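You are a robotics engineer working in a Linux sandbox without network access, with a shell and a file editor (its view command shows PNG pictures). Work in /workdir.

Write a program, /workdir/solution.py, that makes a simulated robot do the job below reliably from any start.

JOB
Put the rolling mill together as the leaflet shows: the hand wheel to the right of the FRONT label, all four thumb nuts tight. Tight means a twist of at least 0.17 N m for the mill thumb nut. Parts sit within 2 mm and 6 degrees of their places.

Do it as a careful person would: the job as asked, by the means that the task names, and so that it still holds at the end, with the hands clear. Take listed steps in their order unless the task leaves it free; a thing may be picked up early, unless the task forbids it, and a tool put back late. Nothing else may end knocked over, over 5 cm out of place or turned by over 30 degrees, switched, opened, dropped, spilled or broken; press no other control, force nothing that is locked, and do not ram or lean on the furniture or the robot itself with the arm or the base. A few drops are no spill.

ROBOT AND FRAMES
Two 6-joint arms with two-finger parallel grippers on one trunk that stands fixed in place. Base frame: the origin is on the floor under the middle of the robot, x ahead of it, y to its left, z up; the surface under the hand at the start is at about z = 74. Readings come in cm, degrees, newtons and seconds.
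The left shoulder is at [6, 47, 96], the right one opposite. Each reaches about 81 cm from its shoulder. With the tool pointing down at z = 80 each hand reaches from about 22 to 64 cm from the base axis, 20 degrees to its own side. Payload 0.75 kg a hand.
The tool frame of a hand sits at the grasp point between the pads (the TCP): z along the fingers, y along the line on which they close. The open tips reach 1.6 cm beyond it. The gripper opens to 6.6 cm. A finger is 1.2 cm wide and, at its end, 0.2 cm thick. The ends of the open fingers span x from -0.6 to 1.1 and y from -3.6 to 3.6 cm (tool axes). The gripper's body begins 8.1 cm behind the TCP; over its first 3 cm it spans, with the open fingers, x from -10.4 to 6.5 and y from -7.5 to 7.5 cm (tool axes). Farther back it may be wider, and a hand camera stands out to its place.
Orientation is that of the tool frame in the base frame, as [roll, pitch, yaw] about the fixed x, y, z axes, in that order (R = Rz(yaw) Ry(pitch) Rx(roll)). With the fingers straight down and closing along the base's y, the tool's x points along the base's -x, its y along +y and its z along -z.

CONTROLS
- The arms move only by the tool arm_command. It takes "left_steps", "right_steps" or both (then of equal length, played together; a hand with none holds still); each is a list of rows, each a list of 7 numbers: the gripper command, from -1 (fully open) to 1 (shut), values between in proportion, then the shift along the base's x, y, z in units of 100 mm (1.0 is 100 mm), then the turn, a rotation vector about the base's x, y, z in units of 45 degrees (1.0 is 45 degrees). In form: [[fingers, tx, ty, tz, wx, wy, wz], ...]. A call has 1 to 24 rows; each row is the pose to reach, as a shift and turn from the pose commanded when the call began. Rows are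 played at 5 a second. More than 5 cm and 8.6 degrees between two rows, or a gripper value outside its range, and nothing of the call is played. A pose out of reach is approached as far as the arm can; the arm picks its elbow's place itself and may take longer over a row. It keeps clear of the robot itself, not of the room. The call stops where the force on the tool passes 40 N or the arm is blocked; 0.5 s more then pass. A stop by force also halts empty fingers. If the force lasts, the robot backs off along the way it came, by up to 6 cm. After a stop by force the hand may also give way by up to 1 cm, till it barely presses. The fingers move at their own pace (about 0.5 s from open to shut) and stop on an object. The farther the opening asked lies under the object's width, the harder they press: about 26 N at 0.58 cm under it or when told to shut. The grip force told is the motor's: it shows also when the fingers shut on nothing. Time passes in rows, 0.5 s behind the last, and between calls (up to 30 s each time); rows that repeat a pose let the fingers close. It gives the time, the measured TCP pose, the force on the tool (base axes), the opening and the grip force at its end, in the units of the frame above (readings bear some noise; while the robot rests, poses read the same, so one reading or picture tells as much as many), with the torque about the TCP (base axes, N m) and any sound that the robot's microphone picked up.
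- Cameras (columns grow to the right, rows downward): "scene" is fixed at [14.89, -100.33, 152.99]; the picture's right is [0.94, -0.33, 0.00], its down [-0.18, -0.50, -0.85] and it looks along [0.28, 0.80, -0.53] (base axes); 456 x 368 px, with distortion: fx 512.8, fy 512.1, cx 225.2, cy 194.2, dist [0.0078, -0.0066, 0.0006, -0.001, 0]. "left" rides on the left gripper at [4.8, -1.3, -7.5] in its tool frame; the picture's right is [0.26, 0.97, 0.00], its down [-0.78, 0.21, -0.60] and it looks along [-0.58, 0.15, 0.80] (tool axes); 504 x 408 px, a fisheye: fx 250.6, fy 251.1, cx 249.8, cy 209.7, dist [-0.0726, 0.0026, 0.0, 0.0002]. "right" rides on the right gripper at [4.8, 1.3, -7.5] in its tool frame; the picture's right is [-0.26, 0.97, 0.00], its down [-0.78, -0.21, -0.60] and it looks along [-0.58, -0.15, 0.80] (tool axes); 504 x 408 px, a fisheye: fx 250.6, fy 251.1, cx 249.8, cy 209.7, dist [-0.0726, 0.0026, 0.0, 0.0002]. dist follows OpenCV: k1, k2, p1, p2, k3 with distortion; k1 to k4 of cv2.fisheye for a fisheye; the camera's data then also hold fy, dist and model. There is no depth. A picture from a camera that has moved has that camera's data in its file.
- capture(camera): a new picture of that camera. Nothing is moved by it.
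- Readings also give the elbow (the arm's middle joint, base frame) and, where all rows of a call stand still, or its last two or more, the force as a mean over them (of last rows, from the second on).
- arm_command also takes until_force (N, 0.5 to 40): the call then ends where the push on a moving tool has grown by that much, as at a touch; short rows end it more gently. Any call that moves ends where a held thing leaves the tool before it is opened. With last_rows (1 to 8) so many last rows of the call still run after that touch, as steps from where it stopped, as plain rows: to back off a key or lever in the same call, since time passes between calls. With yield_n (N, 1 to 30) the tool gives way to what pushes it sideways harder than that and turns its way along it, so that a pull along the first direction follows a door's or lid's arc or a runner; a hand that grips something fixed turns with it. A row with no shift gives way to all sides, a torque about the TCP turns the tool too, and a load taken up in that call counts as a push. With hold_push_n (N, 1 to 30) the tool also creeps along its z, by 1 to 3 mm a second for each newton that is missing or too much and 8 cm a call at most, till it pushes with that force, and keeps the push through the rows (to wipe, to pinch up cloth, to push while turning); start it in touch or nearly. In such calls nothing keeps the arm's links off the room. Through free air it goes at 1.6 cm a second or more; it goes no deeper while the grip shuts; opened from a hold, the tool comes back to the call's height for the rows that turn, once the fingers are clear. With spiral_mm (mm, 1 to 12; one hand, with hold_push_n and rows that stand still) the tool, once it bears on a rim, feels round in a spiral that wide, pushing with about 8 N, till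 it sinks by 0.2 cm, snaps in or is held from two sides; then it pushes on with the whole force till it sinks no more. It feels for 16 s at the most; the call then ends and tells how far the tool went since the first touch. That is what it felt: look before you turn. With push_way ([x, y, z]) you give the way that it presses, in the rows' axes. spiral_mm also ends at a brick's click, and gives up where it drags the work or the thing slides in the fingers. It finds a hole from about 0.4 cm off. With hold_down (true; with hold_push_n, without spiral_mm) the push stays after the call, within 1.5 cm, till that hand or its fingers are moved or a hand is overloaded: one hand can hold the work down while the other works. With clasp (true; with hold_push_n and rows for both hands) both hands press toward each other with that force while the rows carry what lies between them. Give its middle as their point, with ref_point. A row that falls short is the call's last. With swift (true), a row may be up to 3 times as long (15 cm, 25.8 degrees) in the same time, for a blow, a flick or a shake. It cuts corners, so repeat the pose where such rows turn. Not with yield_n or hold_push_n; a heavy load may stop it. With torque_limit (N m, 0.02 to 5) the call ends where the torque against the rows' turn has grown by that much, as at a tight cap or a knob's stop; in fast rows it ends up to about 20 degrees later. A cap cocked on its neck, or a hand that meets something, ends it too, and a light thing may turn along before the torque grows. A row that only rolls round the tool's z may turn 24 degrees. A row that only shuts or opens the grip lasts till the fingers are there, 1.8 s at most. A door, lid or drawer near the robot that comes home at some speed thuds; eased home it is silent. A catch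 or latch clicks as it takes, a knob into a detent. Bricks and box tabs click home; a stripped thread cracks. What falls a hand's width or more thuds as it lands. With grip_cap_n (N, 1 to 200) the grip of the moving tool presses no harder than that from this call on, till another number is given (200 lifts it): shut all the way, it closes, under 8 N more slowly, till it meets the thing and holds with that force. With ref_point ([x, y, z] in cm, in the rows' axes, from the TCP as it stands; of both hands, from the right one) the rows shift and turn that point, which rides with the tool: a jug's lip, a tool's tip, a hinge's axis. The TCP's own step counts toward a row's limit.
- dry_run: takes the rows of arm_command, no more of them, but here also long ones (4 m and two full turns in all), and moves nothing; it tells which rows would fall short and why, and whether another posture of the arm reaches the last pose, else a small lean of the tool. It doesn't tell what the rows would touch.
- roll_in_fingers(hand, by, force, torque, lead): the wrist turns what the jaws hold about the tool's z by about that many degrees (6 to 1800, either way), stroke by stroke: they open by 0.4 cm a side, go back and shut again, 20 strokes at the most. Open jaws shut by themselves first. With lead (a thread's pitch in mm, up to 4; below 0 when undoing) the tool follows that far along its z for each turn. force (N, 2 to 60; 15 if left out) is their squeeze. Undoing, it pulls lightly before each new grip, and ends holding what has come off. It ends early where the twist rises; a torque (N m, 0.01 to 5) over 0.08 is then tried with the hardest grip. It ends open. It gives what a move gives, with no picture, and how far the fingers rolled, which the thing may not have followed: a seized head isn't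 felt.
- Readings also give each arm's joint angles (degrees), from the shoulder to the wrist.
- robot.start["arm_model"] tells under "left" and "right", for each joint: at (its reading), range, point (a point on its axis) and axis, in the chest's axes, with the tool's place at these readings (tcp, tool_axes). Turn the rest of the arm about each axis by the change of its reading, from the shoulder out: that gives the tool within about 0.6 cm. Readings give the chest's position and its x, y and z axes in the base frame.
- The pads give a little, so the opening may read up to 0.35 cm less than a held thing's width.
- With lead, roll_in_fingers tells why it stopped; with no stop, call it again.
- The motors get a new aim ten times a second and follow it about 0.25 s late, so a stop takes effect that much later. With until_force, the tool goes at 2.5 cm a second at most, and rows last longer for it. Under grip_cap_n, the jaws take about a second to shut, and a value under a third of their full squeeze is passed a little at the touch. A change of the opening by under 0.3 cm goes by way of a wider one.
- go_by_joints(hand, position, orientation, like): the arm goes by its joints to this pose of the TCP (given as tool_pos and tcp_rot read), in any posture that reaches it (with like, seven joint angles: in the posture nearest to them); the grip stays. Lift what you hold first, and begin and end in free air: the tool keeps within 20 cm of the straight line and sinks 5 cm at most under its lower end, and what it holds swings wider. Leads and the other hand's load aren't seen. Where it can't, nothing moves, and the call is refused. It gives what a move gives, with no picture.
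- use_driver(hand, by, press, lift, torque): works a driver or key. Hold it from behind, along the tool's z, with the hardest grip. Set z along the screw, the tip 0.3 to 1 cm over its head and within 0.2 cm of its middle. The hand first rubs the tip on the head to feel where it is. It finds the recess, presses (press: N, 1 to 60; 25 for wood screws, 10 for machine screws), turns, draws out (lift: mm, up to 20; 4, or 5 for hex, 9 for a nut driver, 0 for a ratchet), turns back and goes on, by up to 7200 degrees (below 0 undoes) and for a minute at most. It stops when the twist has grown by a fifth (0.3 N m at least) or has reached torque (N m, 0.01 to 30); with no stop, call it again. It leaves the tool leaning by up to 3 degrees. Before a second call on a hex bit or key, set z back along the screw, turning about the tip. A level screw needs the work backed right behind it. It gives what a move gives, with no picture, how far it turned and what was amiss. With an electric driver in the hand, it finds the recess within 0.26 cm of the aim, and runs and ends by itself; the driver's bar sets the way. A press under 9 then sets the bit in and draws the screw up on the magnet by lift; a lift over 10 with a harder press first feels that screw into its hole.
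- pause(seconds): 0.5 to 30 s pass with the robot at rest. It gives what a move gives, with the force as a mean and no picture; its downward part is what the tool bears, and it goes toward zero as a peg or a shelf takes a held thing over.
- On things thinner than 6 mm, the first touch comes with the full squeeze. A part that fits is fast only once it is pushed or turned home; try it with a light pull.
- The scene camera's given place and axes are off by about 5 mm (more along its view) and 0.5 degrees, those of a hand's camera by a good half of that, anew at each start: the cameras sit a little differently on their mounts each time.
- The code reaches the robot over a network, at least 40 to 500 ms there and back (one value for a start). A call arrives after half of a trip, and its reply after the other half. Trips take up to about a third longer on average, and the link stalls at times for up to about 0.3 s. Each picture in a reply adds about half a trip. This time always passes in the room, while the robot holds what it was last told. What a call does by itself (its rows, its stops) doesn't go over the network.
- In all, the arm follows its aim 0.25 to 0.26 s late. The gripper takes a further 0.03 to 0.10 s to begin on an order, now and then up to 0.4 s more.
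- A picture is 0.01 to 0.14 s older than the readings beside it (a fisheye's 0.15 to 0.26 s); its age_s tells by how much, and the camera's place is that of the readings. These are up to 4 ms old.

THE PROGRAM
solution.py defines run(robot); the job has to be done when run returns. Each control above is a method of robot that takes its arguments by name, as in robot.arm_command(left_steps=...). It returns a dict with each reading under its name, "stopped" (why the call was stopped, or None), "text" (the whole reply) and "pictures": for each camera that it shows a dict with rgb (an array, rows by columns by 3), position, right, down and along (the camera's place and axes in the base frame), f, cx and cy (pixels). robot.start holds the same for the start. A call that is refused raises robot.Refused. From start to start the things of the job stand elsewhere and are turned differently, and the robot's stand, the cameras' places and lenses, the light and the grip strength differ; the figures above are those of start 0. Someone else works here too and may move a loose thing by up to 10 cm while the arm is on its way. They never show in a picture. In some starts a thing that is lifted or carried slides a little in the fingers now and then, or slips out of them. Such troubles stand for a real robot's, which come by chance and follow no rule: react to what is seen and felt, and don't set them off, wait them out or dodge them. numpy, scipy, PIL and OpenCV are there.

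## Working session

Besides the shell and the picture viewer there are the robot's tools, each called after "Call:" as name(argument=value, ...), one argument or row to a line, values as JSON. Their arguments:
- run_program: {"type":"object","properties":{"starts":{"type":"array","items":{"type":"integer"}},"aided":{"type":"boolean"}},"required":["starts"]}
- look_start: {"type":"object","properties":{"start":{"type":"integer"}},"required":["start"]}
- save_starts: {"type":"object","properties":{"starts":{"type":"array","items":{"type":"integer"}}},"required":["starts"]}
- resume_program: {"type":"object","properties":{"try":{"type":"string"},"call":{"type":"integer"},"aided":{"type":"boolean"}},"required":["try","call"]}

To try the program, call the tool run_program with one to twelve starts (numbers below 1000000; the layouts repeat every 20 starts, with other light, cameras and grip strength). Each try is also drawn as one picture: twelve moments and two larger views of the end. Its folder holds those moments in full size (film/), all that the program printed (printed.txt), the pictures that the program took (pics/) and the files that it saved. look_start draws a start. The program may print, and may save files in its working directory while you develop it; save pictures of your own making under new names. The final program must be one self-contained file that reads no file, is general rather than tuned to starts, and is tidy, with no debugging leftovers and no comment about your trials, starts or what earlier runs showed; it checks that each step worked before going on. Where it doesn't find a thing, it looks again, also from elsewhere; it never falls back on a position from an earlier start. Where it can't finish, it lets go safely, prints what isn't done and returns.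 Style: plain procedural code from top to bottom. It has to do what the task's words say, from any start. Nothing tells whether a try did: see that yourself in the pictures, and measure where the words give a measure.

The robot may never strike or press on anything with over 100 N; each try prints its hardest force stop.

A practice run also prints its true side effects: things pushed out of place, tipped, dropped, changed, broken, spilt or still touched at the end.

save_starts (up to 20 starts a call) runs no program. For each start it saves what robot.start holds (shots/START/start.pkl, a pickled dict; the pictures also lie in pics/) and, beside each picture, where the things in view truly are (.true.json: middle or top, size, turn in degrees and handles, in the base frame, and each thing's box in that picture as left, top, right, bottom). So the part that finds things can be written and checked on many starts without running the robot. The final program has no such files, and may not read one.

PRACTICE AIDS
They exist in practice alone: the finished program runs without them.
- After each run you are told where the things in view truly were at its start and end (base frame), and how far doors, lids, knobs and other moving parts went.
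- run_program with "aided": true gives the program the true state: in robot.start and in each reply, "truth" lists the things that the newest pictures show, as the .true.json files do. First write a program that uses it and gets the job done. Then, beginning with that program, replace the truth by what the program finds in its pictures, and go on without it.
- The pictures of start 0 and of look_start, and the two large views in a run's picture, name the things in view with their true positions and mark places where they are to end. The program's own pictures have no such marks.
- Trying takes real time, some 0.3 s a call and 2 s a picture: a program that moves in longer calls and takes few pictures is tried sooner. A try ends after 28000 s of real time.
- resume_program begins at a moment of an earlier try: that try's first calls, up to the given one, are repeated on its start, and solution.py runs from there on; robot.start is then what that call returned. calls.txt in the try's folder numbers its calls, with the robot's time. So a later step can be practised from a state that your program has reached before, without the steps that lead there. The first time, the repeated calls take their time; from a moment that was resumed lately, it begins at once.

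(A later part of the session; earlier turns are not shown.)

Call:
run_program(
  starts=[300,301,302,303,304,305,306,307,308,309,310,311],
)

```text
start 300: the program ran to its end; ended at 2041 s after 1171 calls; force stops 0; side effects: none; picture: runs/049_start300/film.png
truly, at the start (base frame, cm): bronze bearing block middle [35.1, 28.9, 75.6], turned -172.0 degrees; bronze bearing block middle [51.6, 35.0, 74.8], turned 74.0 degrees; hand wheel roller middle [55.4, 23.1, 77.9], turned -90.0 degrees; double bearing block middle [40.4, 28.2, 76.3], turned 121.0 degrees; double bearing block middle [59.8, 36.6, 75.5], turned -94.0 degrees; plain roller middle [62.7, 24.0, 77.9], turned -90.0 degrees; blue bearing cap middle [47.0, 15.2, 76.0], turned 28.0 degrees; blue bearing cap middle [72.5, 27.3, 75.2], turned -128.0 degrees; mill yoke middle [65.5, -18.4, 76.5], turned 170.0 degrees; adjusting gear middle [42.8, -15.4, 75.8], turned -89.0 degrees; gap handle middle [32.9, -4.1, 76.4], turned 97.0 degrees; mill thumb nut middle [40.1, 20.6, 75.5], turned 104.0 degrees; mill thumb nut middle [40.0, 3.2, 75.5], turned -90.0 degrees; mill thumb nut middle [40.1, -1.7, 75.5], turned -130.0 degrees; mill thumb nut middle [40.0, -8.4, 75.5], turned -90.0 degrees; mill frame middle [54.0, 3.0, 81.1], turned -90.0 degrees
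truly, at the end (base frame, cm): hand wheel roller middle [52.1, 2.0, 79.7], turned -98.0 degrees; double bearing block middle [51.6, -1.2, 81.3], turned 82.0 degrees; double bearing block middle [52.8, 7.0, 81.3], turned -98.0 degrees; plain roller middle [52.2, 2.9, 82.8], turned -98.0 degrees; blue bearing cap middle [51.6, -1.2, 84.1], turned 82.0 degrees; mill yoke middle [52.2, 2.8, 86.7], turned -98.0 degrees; adjusting gear middle [51.6, -1.3, 87.4], turned -132.0 degrees; adjusting gear middle [52.7, 7.0, 87.4], turned 160.0 degrees; gap handle middle [52.2, 2.9, 88.8], turned 83.0 degrees; mill thumb nut middle [57.1, 6.5, 86.9], turned 132.0 degrees; mill thumb nut middle [48.5, 7.6, 86.9], turned -125.0 degrees; mill thumb nut middle [55.9, -1.9, 86.9], turned 13.0 degrees; mill thumb nut middle [47.4, -0.7, 86.9], turned -102.0 degrees
Setback: the mill did not slide far enough.
The mill is assembled.

start 301: the program ran to its end; ended at 1861 s after 1085 calls; force stops 0; side effects: none; picture: runs/049_start301/film.png
truly, at the start (base frame, cm): bronze bearing block middle [35.2, -3.4, 75.6], turned 102.0 degrees; bronze bearing block middle [51.2, 39.7, 74.8], turned 23.0 degrees; hand wheel roller middle [55.4, 23.1, 77.9], turned -90.0 degrees; double bearing block middle [33.0, 6.9, 75.9], turned 85.0 degrees; double bearing block middle [70.0, 18.2, 75.2], turned -169.0 degrees; plain roller middle [62.7, 24.0, 77.9], turned -90.0 degrees; blue bearing cap middle [37.5, 14.8, 76.0], turned -145.0 degrees; blue bearing cap middle [51.4, 34.1, 75.7], turned 17.0 degrees; mill yoke middle [58.6, -19.3, 77.1], turned -160.0 degrees; adjusting gear middle [44.3, 17.7, 75.8], turned -63.0 degrees; adjusting gear middle [44.5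, -29.9, 75.0], turned 111.0 degrees; gap handle middle [35.8, -28.3, 76.9], turned -7.0 degrees; mill thumb nut middle [40.0, 9.0, 75.5], turned -90.0 degrees; mill thumb nut middle [40.0, 3.2, 75.5], turned -90.0 degrees; mill thumb nut middle [40.0, -2.6, 75.5], turned -90.0 degrees; mill thumb nut middle [38.9, -8.6, 75.5], turned 172.0 degrees
truly, at the end (base frame, cm): hand wheel roller middle [52.5, 1.8, 79.7], turned -99.0 degrees; double bearing block middle [52.0, -1.4, 81.3], turned -99.0 degrees; plain roller middle [52.7, 2.8, 82.8], turned -99.0 degrees; blue bearing cap middle [52.0, -1.4, 84.1], turned 81.0 degrees; mill yoke middle [52.7, 2.7, 86.7], turned -98.0 degrees; adjusting gear middle [52.1, -1.4, 87.4], turned -110.0 degrees; adjusting gear middle [53.3, 6.9, 87.4], turned -133.0 degrees; gap handle middle [52.7, 2.7, 88.8], turned -99.0 degrees; mill thumb nut middle [57.6, 6.2, 86.9], turned -121.0 degrees; mill thumb nut middle [49.1, 7.5, 86.9], turned -107.0 degrees; mill thumb nut middle [56.3, -2.1, 86.9], turned -174.0 degrees; mill thumb nut middle [47.8, -0.8, 86.9], turned 154.0 degrees
The mill is assembled.

start 302: the program ran to its end; ended at 627 s after 272 calls; force stops 1, the hardest at 40 N; side effects: mill frame was pushed out of place; picture: runs/049_start302/film.png
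truly, at the start (base frame, cm): bronze bearing block middle [46.0, 42.3, 74.8], turned 164.0 degrees; bronze bearing block middle [72.9, 22.9, 75.3], turned -169.0 degrees; hand wheel roller middle [60.4, 28.1, 77.9], turned -90.0 degrees; double bearing block middle [37.9, 28.6, 75.5], turned 3.0 degrees; double bearing block middle [37.7, -0.3, 75.5], turned -104.0 degrees; plain roller middle [67.7, 29.0, 77.9], turned -90.0 degrees; blue bearing cap middle [62.1, 42.7, 75.2], turned -52.0 degrees; blue bearing cap middle [49.5, -0.9, 76.0], turned -74.0 degrees; mill yoke middle [65.8, -21.4, 76.5], turned -34.0 degrees; adjusting gear middle [38.3, -16.8, 75.5], turned 85.0 degrees; adjusting gear middle [45.1, -26.9, 75.0], turned -20.0 degrees; gap handle middle [53.8, -15.6, 77.2], turned -93.0 degrees; mill thumb nut middle [44.6, 15.3, 75.5], turned -113.0 degrees; mill thumb nut middle [45.0, 8.2, 75.5], turned -90.0 degrees; mill thumb nut middle [45.0, 2.4, 75.5], turned -90.0 degrees; mill thumb nut middle [43.7, -5.8, 75.5], turned 110.0 degrees
truly, at the end (base frame, cm): bronze bearing block middle [46.0, 42.3, 74.8], turned 164.0 degrees; bronze bearing block middle [73.8, 20.3, 74.8], turned 160.0 degrees; hand wheel roller middle [60.3, 28.2, 77.9], turned -90.0 degrees; double bearing block middle [37.9, 28.6, 75.5], turned 3.0 degrees; double bearing block middle [37.7, -0.3, 75.5], turned -104.0 degrees; plain roller middle [67.6, 29.1, 77.9], turned -90.0 degrees; blue bearing cap middle [62.1, 42.7, 75.2], turned -52.0 degrees; blue bearing cap middle [48.5, -3.3, 76.0], turned 30.0 degrees; mill yoke middle [65.8, -21.4, 76.5], turned -34.0 degrees; adjusting gear middle [38.2, -16.8, 75.5], turned 85.0 degrees; adjusting gear middle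 [45.1, -26.9, 75.0], turned -20.0 degrees; gap handle middle [53.7, -15.5, 77.2], turned -93.0 degrees; mill thumb nut middle [51.1, 32.4, 75.5], turned -85.0 degrees; mill thumb nut middle [45.1, 29.5, 75.5], turned -63.0 degrees; mill thumb nut middle [43.6, -5.8, 75.5], turned 110.0 degrees; mill frame middle [45.6, 13.8, 81.1], turned -87.0 degrees
Setback: the bronze was missed.
Setback: the arm was stopped on its way.
Setback: the bronze was missed.
Setback: the bronze cannot be gripped as it seems to lie.
Setback: the bronze cannot be gripped as it seems to lie.
Setback: the bronze cannot be gripped as it seems to lie.
Setback: the bronze cannot be gripped as it seems to lie.
Setback: the bronze cannot be gripped as it seems to lie.
Setback: the bronze cannot be gripped as it seems to lie.
Not done: mounting a bronze, mounting a bronze, mounting a wheel, mounting a double, mounting a double, mounting a roller, mounting a cap, mounting a cap, mounting a yoke, mounting a nut, mounting a nut, mounting a nut, mounting a nut, tightening a nut, tightening a nut, tightening a nut, tightening a nut, mounting a gear, mounting a gear, mounting the handle, putting the mill back.

start 303: the program ran to its end; ended at 1827 s after 1084 calls; force stops 0; side effects: none; picture: runs/049_start303/film.png
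truly, at the start (base frame, cm): bronze bearing block middle [43.0, 37.7, 74.8], turned 54.0 degrees; bronze bearing block middle [44.9, 18.8, 75.6], turned 0.0 degrees; hand wheel roller middle [55.4, 23.1, 77.9], turned -90.0 degrees; double bearing block middle [34.6, 24.4, 76.0], turned 75.0 degrees; double bearing block middle [50.5, 41.6, 75.5], turned -24.0 degrees; plain roller middle [62.7, 24.0, 77.9], turned -90.0 degrees; blue bearing cap middle [35.4, -1.7, 76.0], turned -163.0 degrees; blue bearing cap middle [68.5, 20.4, 75.6], turned -28.0 degrees; mill yoke middle [62.9, -13.3, 77.1], turned 6.0 degrees; adjusting gear middle [33.7, -13.9, 75.5], turned -3.0 degrees; adjusting gear middle [50.2, -32.5, 75.0], turned -44.0 degrees; gap handle middle [46.8, -22.3, 77.2], turned 95.0 degrees; mill thumb nut middle [38.1, 14.1, 75.5], turned -27.0 degrees; mill thumb nut middle [39.4, 5.1, 75.5], turned -38.0 degrees; mill thumb nut middle [40.0, -2.6, 75.5], turned -90.0 degrees; mill thumb nut middle [40.0, -8.4, 75.5], turned -90.0 degrees
truly, at the end (base frame, cm): hand wheel roller middle [51.8, 1.9, 79.7], turned -99.0 degrees; double bearing block middle [51.3, -1.2, 81.3], turned 81.0 degrees; plain roller middle [51.9, 2.9, 82.8], turned -99.0 degrees; blue bearing cap middle [51.3, -1.2, 84.1], turned -99.0 degrees; mill yoke middle [52.0, 3.0, 86.7], turned 81.0 degrees; adjusting gear middle [51.4, -1.1, 87.4], turned -133.0 degrees; adjusting gear middle [52.6, 7.1, 87.4], turned 94.0 degrees; gap handle middle [52.0, 3.0, 88.8], turned -99.0 degrees; mill thumb nut middle [48.3, 7.7, 86.9], turned -59.0 degrees; mill thumb nut middle [56.8, 6.4, 86.9], turned -46.0 degrees; mill thumb nut middle [55.5, -1.9, 86.9], turned -149.0 degrees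; mill thumb nut middle [47.0, -0.6, 86.9], turned -136.0 degrees
Setback: the bronze was missed.
The mill is assembled.

start 304: the program ran to its end; ended at 1532 s after 913 calls; force stops 0; side effects: none; picture: runs/049_start304/film.png
truly, at the start (base frame, cm): bronze bearing block middle [30.1, 32.3, 75.6], turned 133.0 degrees; bronze bearing block middle [63.0, 33.2, 75.2], turned 178.0 degrees; hand wheel roller middle [50.4, 28.1, 77.9], turned -90.0 degrees; double bearing block middle [56.1, 39.7, 75.9], turned -73.0 degrees; double bearing block middle [26.9, 25.7, 75.5], turned 3.0 degrees; plain roller middle [57.7, 29.0, 77.9], turned -90.0 degrees; blue bearing cap middle [54.5, -3.4, 76.0], turned -120.0 degrees; blue bearing cap middle [30.2, 39.6, 75.6], turned -61.0 degrees; mill yoke middle [47.8, -22.4, 76.3], turned -79.0 degrees; adjusting gear middle [29.5, 10.9, 75.7], turned -85.0 degrees; adjusting gear middle [27.6, -3.8, 75.4], turned 66.0 degrees; gap handle middle [34.1, -17.4, 77.2], turned 53.0 degrees; mill thumb nut middle [34.9, 16.8, 75.5], turned -148.0 degrees; mill thumb nut middle [35.0, 8.2, 75.5], turned -90.0 degrees; mill thumb nut middle [35.0, 2.4, 75.5], turned -90.0 degrees; mill thumb nut middle [35.0, -3.4, 75.5], turned -90.0 degrees
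truly, at the end (base frame, cm): hand wheel roller middle [48.3, 7.0, 79.7], turned -93.0 degrees; double bearing block middle [48.1, 3.7, 81.3], turned 87.0 degrees; plain roller middle [48.3, 7.8, 82.8], turned -93.0 degrees; blue bearing cap middle [48.1, 3.7, 84.1], turned -93.0 degrees; mill yoke middle [48.3, 7.9, 86.7], turned -93.0 degrees; adjusting gear middle [48.1, 3.7, 87.4], turned -60.0 degrees; adjusting gear middle [48.5, 12.1, 87.4], turned 122.0 degrees; gap handle middle [48.3, 7.9, 88.8], turned 87.0 degrees; mill thumb nut middle [52.8, 11.8, 86.9], turned 177.0 degrees; mill thumb nut middle [44.2, 12.3, 86.9], turned 56.0 degrees; mill thumb nut middle [43.8, 3.9, 86.9], turned -117.0 degrees; mill thumb nut middle [52.4, 3.4, 86.9], turned -107.0 degrees
Setback: the nut slipped from the fingers.
The mill is assembled.

start 305: the program ran to its end; ended at 1712 s after 1028 calls; force stops 0; side effects: none; picture: runs/049_start305/film.png
truly, at the start (base frame, cm): bronze bearing block middle [30.9, 31.4, 75.6], turned 143.0 degrees; bronze bearing block middle [43.8, 22.2, 75.6], turned -76.0 degrees; hand wheel roller middle [50.4, 28.1, 77.9], turned -90.0 degrees; double bearing block middle [63.5, 32.0, 75.9], turned 166.0 degrees; double bearing block middle [28.3, 17.1, 76.0], turned -56.0 degrees; plain roller middle [57.7, 29.0, 77.9], turned -90.0 degrees; blue bearing cap middle [28.1, 7.8, 75.6], turned 157.0 degrees; blue bearing cap middle [61.5, 9.9, 76.0], turned -26.0 degrees; mill yoke middle [55.6, -21.8, 76.4], turned 122.0 degrees; adjusting gear middle [34.0, -25.4, 75.0], turned -118.0 degrees; adjusting gear middle [61.6, -6.6, 75.8], turned 92.0 degrees; gap handle middle [31.3, -15.9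, 77.2], turned -156.0 degrees; mill thumb nut middle [35.5, 23.8, 75.5], turned 73.0 degrees; mill thumb nut middle [35.0, 8.2, 75.5], turned -90.0 degrees; mill thumb nut middle [35.0, 2.4, 75.5], turned -90.0 degrees; mill thumb nut middle [35.0, -3.4, 75.5], turned -90.0 degrees
truly, at the end (base frame, cm): hand wheel roller middle [48.5, 7.0, 79.7], turned -92.0 degrees; double bearing block middle [48.4, 3.8, 81.3], turned -92.0 degrees; plain roller middle [48.5, 7.9, 82.8], turned -92.0 degrees; blue bearing cap middle [48.4, 3.8, 84.1], turned 88.0 degrees; mill yoke middle [48.5, 8.0, 86.7], turned -92.0 degrees; adjusting gear middle [48.7, 12.2, 87.4], turned -81.0 degrees; adjusting gear middle [48.4, 3.9, 87.4], turned 99.0 degrees; gap handle middle [48.5, 8.1, 88.8], turned -92.0 degrees; mill thumb nut middle [53.0, 12.0, 86.9], turned 98.0 degrees; mill thumb nut middle [44.4, 12.3, 86.9], turned -110.0 degrees; mill thumb nut middle [52.7, 3.6, 86.9], turned -77.0 degrees; mill thumb nut middle [44.1, 3.9, 86.9], turned -101.0 degrees
Setback: the bronze slipped from the fingers.
Setback: the nut was missed.
Setback: the mill is not where it was.
Setback: the gear slipped from the fingers.
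The mill is assembled.

start 306: the program ran to its end; ended at 1853 s after 974 calls; force stops 0; side effects: none; picture: runs/049_start306/film.png
truly, at the start (base frame, cm): bronze bearing block middle [41.2, 23.3, 75.6], turned 58.0 degrees; bronze bearing block middle [46.2, 32.4, 75.6], turned 125.0 degrees; hand wheel roller middle [55.4, 23.1, 77.9], turned -90.0 degrees; double bearing block middle [33.8, 22.1, 76.0], turned -111.0 degrees; double bearing block middle [59.9, 34.8, 75.9], turned 63.0 degrees; plain roller middle [62.7, 24.0, 77.9], turned -90.0 degrees; blue bearing cap middle [45.9, 17.5, 76.0], turned 174.0 degrees; blue bearing cap middle [70.6, 25.3, 75.2], turned -137.0 degrees; mill yoke middle [62.3, -21.1, 77.1], turned -165.0 degrees; adjusting gear middle [32.7, -17.2, 75.4], turned -43.0 degrees; adjusting gear middle [34.6, -3.9, 75.7], turned 89.0 degrees; gap handle middle [50.3, -22.4, 77.2], turned -45.0 degrees; mill thumb nut middle [40.0, 9.0, 75.5], turned -90.0 degrees; mill thumb nut middle [40.0, 3.2, 75.5], turned -90.0 degrees; mill thumb nut middle [40.0, -2.6, 75.5], turned -90.0 degrees; mill thumb nut middle [40.5, -11.0, 75.5], turned -33.0 degrees
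truly, at the end (base frame, cm): hand wheel roller middle [51.9, 2.6, 79.7], turned -95.0 degrees; double bearing block middle [51.7, -0.7, 81.3], turned -95.0 degrees; plain roller middle [52.0, 3.5, 82.8], turned -95.0 degrees; blue bearing cap middle [51.7, -0.6, 84.1], turned -95.0 degrees; mill yoke middle [52.1, 3.6, 86.7], turned -94.0 degrees; adjusting gear middle [52.4, 7.8, 87.4], turned 7.0 degrees; adjusting gear middle [51.7, -0.6, 87.4], turned 98.0 degrees; gap handle middle [52.0, 3.6, 88.8], turned -95.0 degrees; mill thumb nut middle [48.1, 8.0, 86.9], turned -125.0 degrees; mill thumb nut middle [56.7, 7.4, 86.9], turned -44.0 degrees; mill thumb nut middle [56.0, -1.0, 86.9], turned -146.0 degrees; mill thumb nut middle [47.4, -0.3, 86.9], turned -42.0 degrees
The mill is assembled.

start 307: the program ran to its end; ended at 1805 s after 1108 calls; force stops 0; side effects: none; picture: runs/049_start307/film.png
truly, at the start (base frame, cm): bronze bearing block middle [39.7, 25.0, 75.6], turned 145.0 degrees; bronze bearing block middle [63.4, 8.3, 75.6], turned -17.0 degrees; hand wheel roller middle [55.4, 23.1, 77.9], turned -90.0 degrees; double bearing block middle [35.2, -10.2, 76.3], turned 170.0 degrees; double bearing block middle [44.4, 14.0, 76.3], turned -70.0 degrees; plain roller middle [62.7, 24.0, 77.9], turned -90.0 degrees; blue bearing cap middle [63.9, 38.7, 75.2], turned -154.0 degrees; blue bearing cap middle [47.7, 40.7, 75.2], turned 47.0 degrees; mill yoke middle [64.5, -24.0, 76.6], turned 88.0 degrees; adjusting gear middle [50.9, -11.7, 75.8], turned 20.0 degrees; adjusting gear middle [51.0, -24.2, 75.8], turned -1.0 degrees; gap handle middle [36.8, -24.4, 77.2], turned 170.0 degrees; mill thumb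 nut middle [42.0, 8.4, 75.5], turned -167.0 degrees; mill thumb nut middle [40.0, 3.2, 75.5], turned -90.0 degrees; mill thumb nut middle [40.0, -2.6, 75.5], turned -90.0 degrees; mill thumb nut middle [41.3, -11.3, 75.5], turned 157.0 degrees
truly, at the end (base frame, cm): hand wheel roller middle [53.1, 1.9, 79.7], turned -93.0 degrees; double bearing block middle [52.9, -1.4, 81.3], turned -93.0 degrees; plain roller middle [53.1, 2.8, 82.8], turned -93.0 degrees; blue bearing cap middle [53.4, 7.0, 84.1], turned -93.0 degrees; blue bearing cap middle [52.9, -1.3, 84.1], turned 87.0 degrees; mill yoke middle [53.2, 2.7, 86.7], turned -93.0 degrees; adjusting gear middle [53.0, -1.4, 87.4], turned -15.0 degrees; adjusting gear middle [53.4, 6.9, 87.4], turned 143.0 degrees; gap handle middle [53.2, 2.8, 88.8], turned 87.0 degrees; mill thumb nut middle [49.1, 7.2, 86.9], turned 155.0 degrees; mill thumb nut middle [57.7, 6.8, 86.9], turned -85.0 degrees; mill thumb nut middle [48.7, -1.2, 86.9], turned -35.0 degrees; mill thumb nut middle [57.3, -1.6, 86.9], turned -149.0 degrees
Setback: the cap slipped from the fingers.
Setback: the handle is not where it was.
The mill is assembled.

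start 308: the program ran to its end; ended at 2386 s after 1173 calls; force stops 0; side effects: none; picture: runs/049_start308/film.png
truly, at the start (base frame, cm): bronze bearing block middle [35.6, 17.9, 75.6], turned 146.0 degrees; bronze bearing block middle [44.5, 29.4, 75.6], turned 85.0 degrees; hand wheel roller middle [55.4, 23.1, 77.9], turned -90.0 degrees; double bearing block middle [39.7, 42.5, 75.5], turned -163.0 degrees; double bearing block middle [57.0, 34.7, 75.9], turned -180.0 degrees; plain roller middle [62.7, 24.0, 77.9], turned -90.0 degrees; blue bearing cap middle [38.5, -13.6, 76.0], turned -111.0 degrees; blue bearing cap middle [47.2, 40.3, 75.2], turned 1.0 degrees; mill yoke middle [61.1, -13.6, 77.1], turned 133.0 degrees; adjusting gear middle [43.2, -25.3, 75.8], turned -113.0 degrees; adjusting gear middle [54.5, -31.4, 75.0], turned 156.0 degrees; gap handle middle [32.8, 0.9, 76.4], turned 118.0 degrees; mill thumb nut middle [40.0, 9.0, 75.5], turned -90.0 degrees; mill thumb nut middle [40.0, 3.2, 75.5], turned -90.0 degrees; mill thumb nut middle [40.0, -2.6, 75.5], turned -90.0 degrees; mill thumb nut middle [40.0, -8.4, 75.5], turned -90.0 degrees
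truly, at the end (base frame, cm): mill yoke middle [52.0, 3.0, 86.7], turned 83.0 degrees; adjusting gear middle [51.5, -1.2, 87.4], turned -154.0 degrees; adjusting gear middle [52.5, 7.1, 87.4], turned -87.0 degrees; gap handle middle [52.0, 3.0, 88.8], turned 82.0 degrees; mill thumb nut middle [55.7, -1.8, 86.9], turned -78.0 degrees; mill thumb nut middle [56.9, 6.5, 86.9], turned -95.0 degrees; mill thumb nut middle [48.3, 7.7, 86.9], turned -146.0 degrees; mill thumb nut middle [47.2, -0.6, 86.9], turned -102.0 degrees
Setback: the nut is not where it was.
Setback: the gear does not sit right.
The mill is assembled.

start 309: the program ran to its end; ended at 1947 s after 1131 calls; force stops 0; side effects: none; picture: runs/049_start309/film.png
truly, at the start (base frame, cm): bronze bearing block middle [64.1, 11.7, 75.6], turned -34.0 degrees; bronze bearing block middle [55.8, 34.3, 75.2], turned -74.0 degrees; hand wheel roller middle [55.4, 23.1, 77.9], turned -90.0 degrees; double bearing block middle [68.8, 20.4, 75.9], turned 96.0 degrees; double bearing block middle [41.2, 10.4, 76.3], turned 174.0 degrees; plain roller middle [62.7, 24.0, 77.9], turned -90.0 degrees; blue bearing cap middle [57.4, 41.4, 75.2], turned 176.0 degrees; blue bearing cap middle [37.9, 40.7, 75.2], turned 134.0 degrees; mill yoke middle [59.5, -17.0, 77.1], turned -90.0 degrees; adjusting gear middle [54.2, -32.0, 75.0], turned -108.0 degrees; adjusting gear middle [48.1, -18.5, 75.8], turned 10.0 degrees; gap handle middle [35.2, -21.6, 77.2], turned 56.0 degrees; mill thumb nut middle [41.3, 15.5, 75.5], turned 165.0 degrees; mill thumb nut middle [40.0, 3.2, 75.5], turned -90.0 degrees; mill thumb nut middle [40.0, -2.6, 75.5], turned -90.0 degrees; mill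 thumb nut middle [41.7, -8.6, 75.5], turned 159.0 degrees
truly, at the end (base frame, cm): hand wheel roller middle [53.2, 2.3, 79.7], turned -94.0 degrees; double bearing block middle [53.0, -1.0, 81.3], turned -94.0 degrees; blue bearing cap middle [53.0, -1.0, 84.1], turned 87.0 degrees; mill yoke middle [53.4, 3.2, 86.7], turned -93.0 degrees; adjusting gear middle [53.6, 7.5, 87.4], turned 31.0 degrees; adjusting gear middle [53.1, -0.9, 87.4], turned -37.0 degrees; gap handle middle [53.3, 3.3, 88.8], turned -94.0 degrees; mill thumb nut middle [49.2, 7.6, 86.9], turned 173.0 degrees; mill thumb nut middle [57.8, 7.1, 86.9], turned 102.0 degrees; mill thumb nut middle [57.3, -1.3, 86.9], turned -138.0 degrees; mill thumb nut middle [48.8, -0.8, 86.9], turned 139.0 degrees
Setback: the nut slipped from the fingers.
Setback: the nut slipped from the fingers.
Setback: the nut does not go in.
Setback: the gear slipped from the fingers.
The mill is assembled.

start 310: the program ran to its end; ended at 2441 s after 1280 calls; force stops 0; side effects: none; picture: runs/049_start310/film.png
truly, at the start (base frame, cm): bronze bearing block middle [59.7, 34.3, 75.3], turned 161.0 degrees; bronze bearing block middle [36.2, 26.7, 75.6], turned 4.0 degrees; hand wheel roller middle [55.4, 23.1, 77.9], turned -90.0 degrees; double bearing block middle [48.9, 33.7, 76.0], turned 32.0 degrees; double bearing block middle [31.5, 15.3, 75.2], turned 171.0 degrees; plain roller middle [62.7, 24.0, 77.9], turned -90.0 degrees; blue bearing cap middle [46.3, 39.9, 75.2], turned -174.0 degrees; blue bearing cap middle [44.0, -8.5, 76.0], turned -15.0 degrees; mill yoke middle [55.3, -12.9, 77.0], turned 97.0 degrees; adjusting gear middle [33.2, -8.8, 75.5],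 turned 166.0 degrees; adjusting gear middle [52.8, -28.4, 75.5], turned 94.0 degrees; gap handle middle [35.8, -21.8, 77.2], turned -177.0 degrees; mill thumb nut middle [39.7, 12.1, 75.5], turned -6.0 degrees; mill thumb nut middle [40.4, 4.9, 75.5], turned -9.0 degrees; mill thumb nut middle [40.0, -2.6, 75.5], turned -90.0 degrees; mill thumb nut middle [40.0, -8.4, 75.5], turned -90.0 degrees
truly, at the end (base frame, cm): hand wheel roller middle [51.9, 2.2, 79.7], turned -98.0 degrees; double bearing block middle [51.4, -1.1, 81.3], turned -98.0 degrees; plain roller middle [52.0, 3.1, 82.8], turned -98.0 degrees; blue bearing cap middle [51.4, -1.1, 84.1], turned -98.0 degrees; mill yoke middle [52.1, 3.1, 86.7], turned 82.0 degrees; adjusting gear middle [51.5, -1.0, 87.4], turned -154.0 degrees; adjusting gear middle [52.7, 7.3, 87.4], turned -133.0 degrees; gap handle middle [52.1, 3.2, 88.8], turned 81.0 degrees; mill thumb nut middle [48.4, 7.8, 86.9], turned -18.0 degrees; mill thumb nut middle [56.9, 6.6, 86.9], turned -20.0 degrees; mill thumb nut middle [55.7, -1.7, 86.9], turned 124.0 degrees; mill thumb nut middle [47.2, -0.5, 86.9], turned -125.0 degrees
Setback: the wheel has shifted in the fingers.
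Setback: the double sits badly in the fingers.
Setback: the double does not go in.
Setback: the double does not go in.
Setback: the double does not lie as it seemed to.
Setback: the double was missed.
The mill is assembled.

start 311: the program ran to its end; ended at 1607 s after 1009 calls; force stops 0; side effects: none; picture: runs/049_start311/film.png
truly, at the start (base frame, cm): bronze bearing block middle [29.1, 19.6, 75.4], turned 162.0 degrees; bronze bearing block middle [34.6, 17.0, 75.6], turned -23.0 degrees; hand wheel roller middle [50.4, 23.1, 77.9], turned -90.0 degrees; double bearing block middle [28.0, 4.2, 75.5], turned -156.0 degrees; plain roller middle [57.7, 24.0, 77.9], turned -90.0 degrees; blue bearing cap middle [50.5, 34.8, 75.6], turned 121.0 degrees; blue bearing cap middle [35.3, 27.5, 76.0], turned -141.0 degrees; mill yoke middle [48.9, -28.2, 76.3], turned 105.0 degrees; adjusting gear middle [61.3, -15.6, 75.8], turned 88.0 degrees; adjusting gear middle [27.6, -15.4, 75.4], turned -123.0 degrees; gap handle middle [60.0, -24.4, 77.2], turned -66.0 degrees; mill thumb nut middle [36.4, 11.5, 75.5], turned 53.0 degrees; mill thumb nut middle [35.0, 3.2, 75.5], turned -90.0 degrees; mill thumb nut middle [36.2, -3.4, 75.5], turned -75.0 degrees; mill thumb nut middle [36.0, -11.8, 75.5], turned 167.0 degrees; mill frame middle [49.0, 3.0, 81.1], turned -90.0 degrees
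truly, at the end (base frame, cm): hand wheel roller middle [47.6, 2.1, 79.7], turned -96.0 degrees; double bearing block middle [47.3, -1.2, 81.3], turned -96.0 degrees; plain roller middle [47.7, 3.0, 82.8], turned -96.0 degrees; blue bearing cap middle [47.3, -1.1, 84.1], turned -96.0 degrees; mill yoke middle [47.8, 3.0, 86.7], turned -95.0 degrees; adjusting gear middle [48.1, 7.2, 87.4], turned 141.0 degrees; adjusting gear middle [47.4, -1.2, 87.4], turned 96.0 degrees; gap handle middle [47.7, 3.0, 88.8], turned 85.0 degrees; mill thumb nut middle [43.9, 7.6, 86.9], turned 62.0 degrees; mill thumb nut middle [52.5, 6.8, 86.9], turned -111.0 degrees; mill thumb nut middle [51.6, -1.6, 86.9], turned -106.0 degrees; mill thumb nut middle [43.1, -0.8, 86.9], turned 150.0 degrees; purple cloth middle [67.7, -42.4, 74.0], its own corners [[54.9, -29.3, 74.1], [54.4, -54.2, 74.1], [79.7, -54.9, 74.1], [80.1, -30.0, 74.2]], 100% lying open
Setback: the bronze does not lie as it seemed to.
The mill is assembled.
```

```bash
cd /workdir; ls runs/049_start302/pics | wc -l; ls runs/049_start302/pics | sed -n '1,200p' | tr '\n' ' '; cat src/pics.py; cut -c1-200 runs/049_start302/calls.txt | sed -n '175,272p'
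```

```text
144
000_left.json 000_left.png 000_right.json 000_right.png 000_scene.json 000_scene.png 006_left.json 006_left.png 008_left.json 008_left.png 010_left.json 010_left.png 014_right.json 014_right.png 016_right.json 016_right.png 019_right.json 019_right.png 021_left.json 021_left.png 024_left.json 024_left.png 026_left.json 026_left.png 029_left.json 029_left.png 031_left.json 031_left.png 034_left.json 034_left.png 036_left.json 036_left.png 039_left.json 039_left.png 042_left.json 042_left.png 046_right.json 046_right.png 048_right.json 048_right.png 051_right.json 051_right.png 053_right.json 053_right.png 056_right.json 056_right.png 059_right.json 059_right.png 061_right.json 061_right.png 064_right.json 064_right.png 067_right.json 067_right.png 071_left.json 071_left.png 074_left.json 074_left.png 076_left.json 076_left.png 080_right.json 080_right.png 088_right.json 088_right.png 099_left.json 099_left.png 105_left.json 105_left.png 114_left.json 114_left.png 120_left.json 120_left.png 130_left.json 130_left.png 136_left.json 136_left.png 146_left.json 146_left.png 178_left.json 178_left.png 180_left.json 180_left.png 183_left.json 183_left.png 196_left.json 196_left.png 198_left.json 198_left.png 200_left.json 200_left.png 203_left.json 203_left.png 205_left.json 205_left.png 217_left.json 217_left.png 235_left.json 235_left.png 238_left.json 238_left.png 244_left.json 244_left.png 248_left.json 248_left.png 255_left.json 255_left.png 258_left.json 258_left.png 260_left.json 260_left.png 262_left.json 262_left.png 267_left.json 267_left.png 269_left.json 269_left.png 271_left.json 271_left.png 273_left.json 273_left.png 278_left.json 278_left.png 281_left.json 281_left.png 284_left.json 284_left.png 287_left.json 287_left.png 291_left.json 291_left.png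 294_left.json 294_left.png 296_left.json 296_left.png 299_left.json 299_left.png 303_left.json 303_left.png 305_left.json 305_left.png 307_left.json 307_left.png 310_left.json 310_left.png # pics.py RUN START from to step [cols] [crop x0,y0,x1,y1]: contact sheet of the pictures of a run without logs
import sys,glob,cv2,numpy as np,os
run,st,a,b,step=map(int,sys.argv[1:6]); cols=int(sys.argv[6]) if len(sys.argv)>6 else 8
box=eval(sys.argv[7]) if len(sys.argv)>7 else (60,10,440,400)
F=sorted((int(os.path.basename(f).split('_')[0]),f) for f in glob.glob(f'/workdir/runs/{run:03d}_start{st}*/pics/*.png'))
F=[f for f in F if a<=f[0]<=b][::step]; w=1600//cols; out=[]
for n,f in F:
    im=cv2.imread(f)[box[1]:box[3],box[0]:box[2]][::-1,::-1]; im=cv2.resize(im,(w,w*im.shape[0]//im.shape[1]),interpolation=cv2.INTER_AREA if w<im.shape[1] else cv2.INTER_CUBIC)
    im=(255*(im/255.)**.8).astype(np.uint8); cv2.putText(im,str(n),(3,14),0,.5,(0,255,255),1,cv2.LINE_AA); out.append(im)
out+=[0*out[0]]*(-len(out)%cols)
cv2.imwrite('/workdir/v/a.png',np.vstack([np.hstack(out[k:k+cols]) for k in range(0,len(out),cols)])); print(len(F))
175 367.2 s go_by_joints
176 368.6 s arm_command
177 369.7 s arm_command
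178 370.8 s go_by_joints
179 372.6 s arm_command
180 376.0 s arm_command
181 378.2 s go_by_joints
182 381.5 s arm_command
183 381.8 s capture
184 383.6 s arm_command
185 385.2 s arm_command
186 386.4 s arm_command
187 387.5 s go_by_joints
188 389.0 s arm_command
189 390.1 s arm_command
190 391.2 s arm_command
191 392.3 s arm_command
192 393.3 s arm_command
193 394.8 s arm_command
194 396.3 s arm_command
195 399.4 s arm_command
196 400.6 s go_by_joints
197 405.5 s arm_command
198 406.6 s go_by_joints
199 408.1 s arm_command
200 408.4 s capture
201 414.5 s arm_command
202 416.4 s arm_command
203 416.8 s capture
204 428.2 s arm_command
205 429.9 s arm_command
206 431.0 s go_by_joints
207 432.5 s arm_command
208 432.8 s capture
209 438.5 s arm_command
210 439.6 s go_by_joints
211 441.1 s arm_command
212 441.4 s capture
213 446.7 s arm_command
214 448.0 s go_by_joints
215 452.2 s arm_command
216 453.3 s go_by_joints
217 454.8 s arm_command
218 455.2 s capture
219 461.2 s arm_command
220 463.1 s arm_command
221 463.4 s capture
222 469.0 s arm_command
223 469.3 s capture
224 475.1 s arm_command
225 475.4 s capture
226 482.4 s arm_command
227 483.7 s go_by_joints
228 487.0 s arm_command
229 487.3 s capture
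230 492.0 s arm_command
231 492.4 s capture
232 501.0 s arm_command
233 501.3 s capture
234 506.8 s arm_command
235 507.1 s capture
236 513.6 s arm_command
237 514.9 s go_by_joints
238 519.1 s arm_command
239 519.5 s capture
240 525.7 s arm_command
241 527.8 s arm_command
242 528.2 s capture
243 537.4 s arm_command
244 538.9 s arm_command
245 539.2 s capture
246 544.7 s arm_command
247 545.1 s capture
248 552.9 s arm_command
249 554.1 s go_by_joints
250 558.4 s arm_command
251 558.8 s capture
252 564.9 s arm_command
253 566.5 s arm_command
254 566.9 s capture
255 572.6 s arm_command
256 573.0 s capture
257 578.9 s arm_command
258 579.2 s capture
259 585.6 s arm_command
260 586.9 s go_by_joints
261 590.2 s arm_command
262 590.5 s capture
263 595.2 s arm_command
264 595.5 s capture
265 603.8 s arm_command
266 604.1 s capture
267 609.4 s arm_command
268 609.8 s capture
269 616.7 s arm_command
270 617.8 s go_by_joints
271 623.5 s arm_command
272 626.4 s arm_command
```

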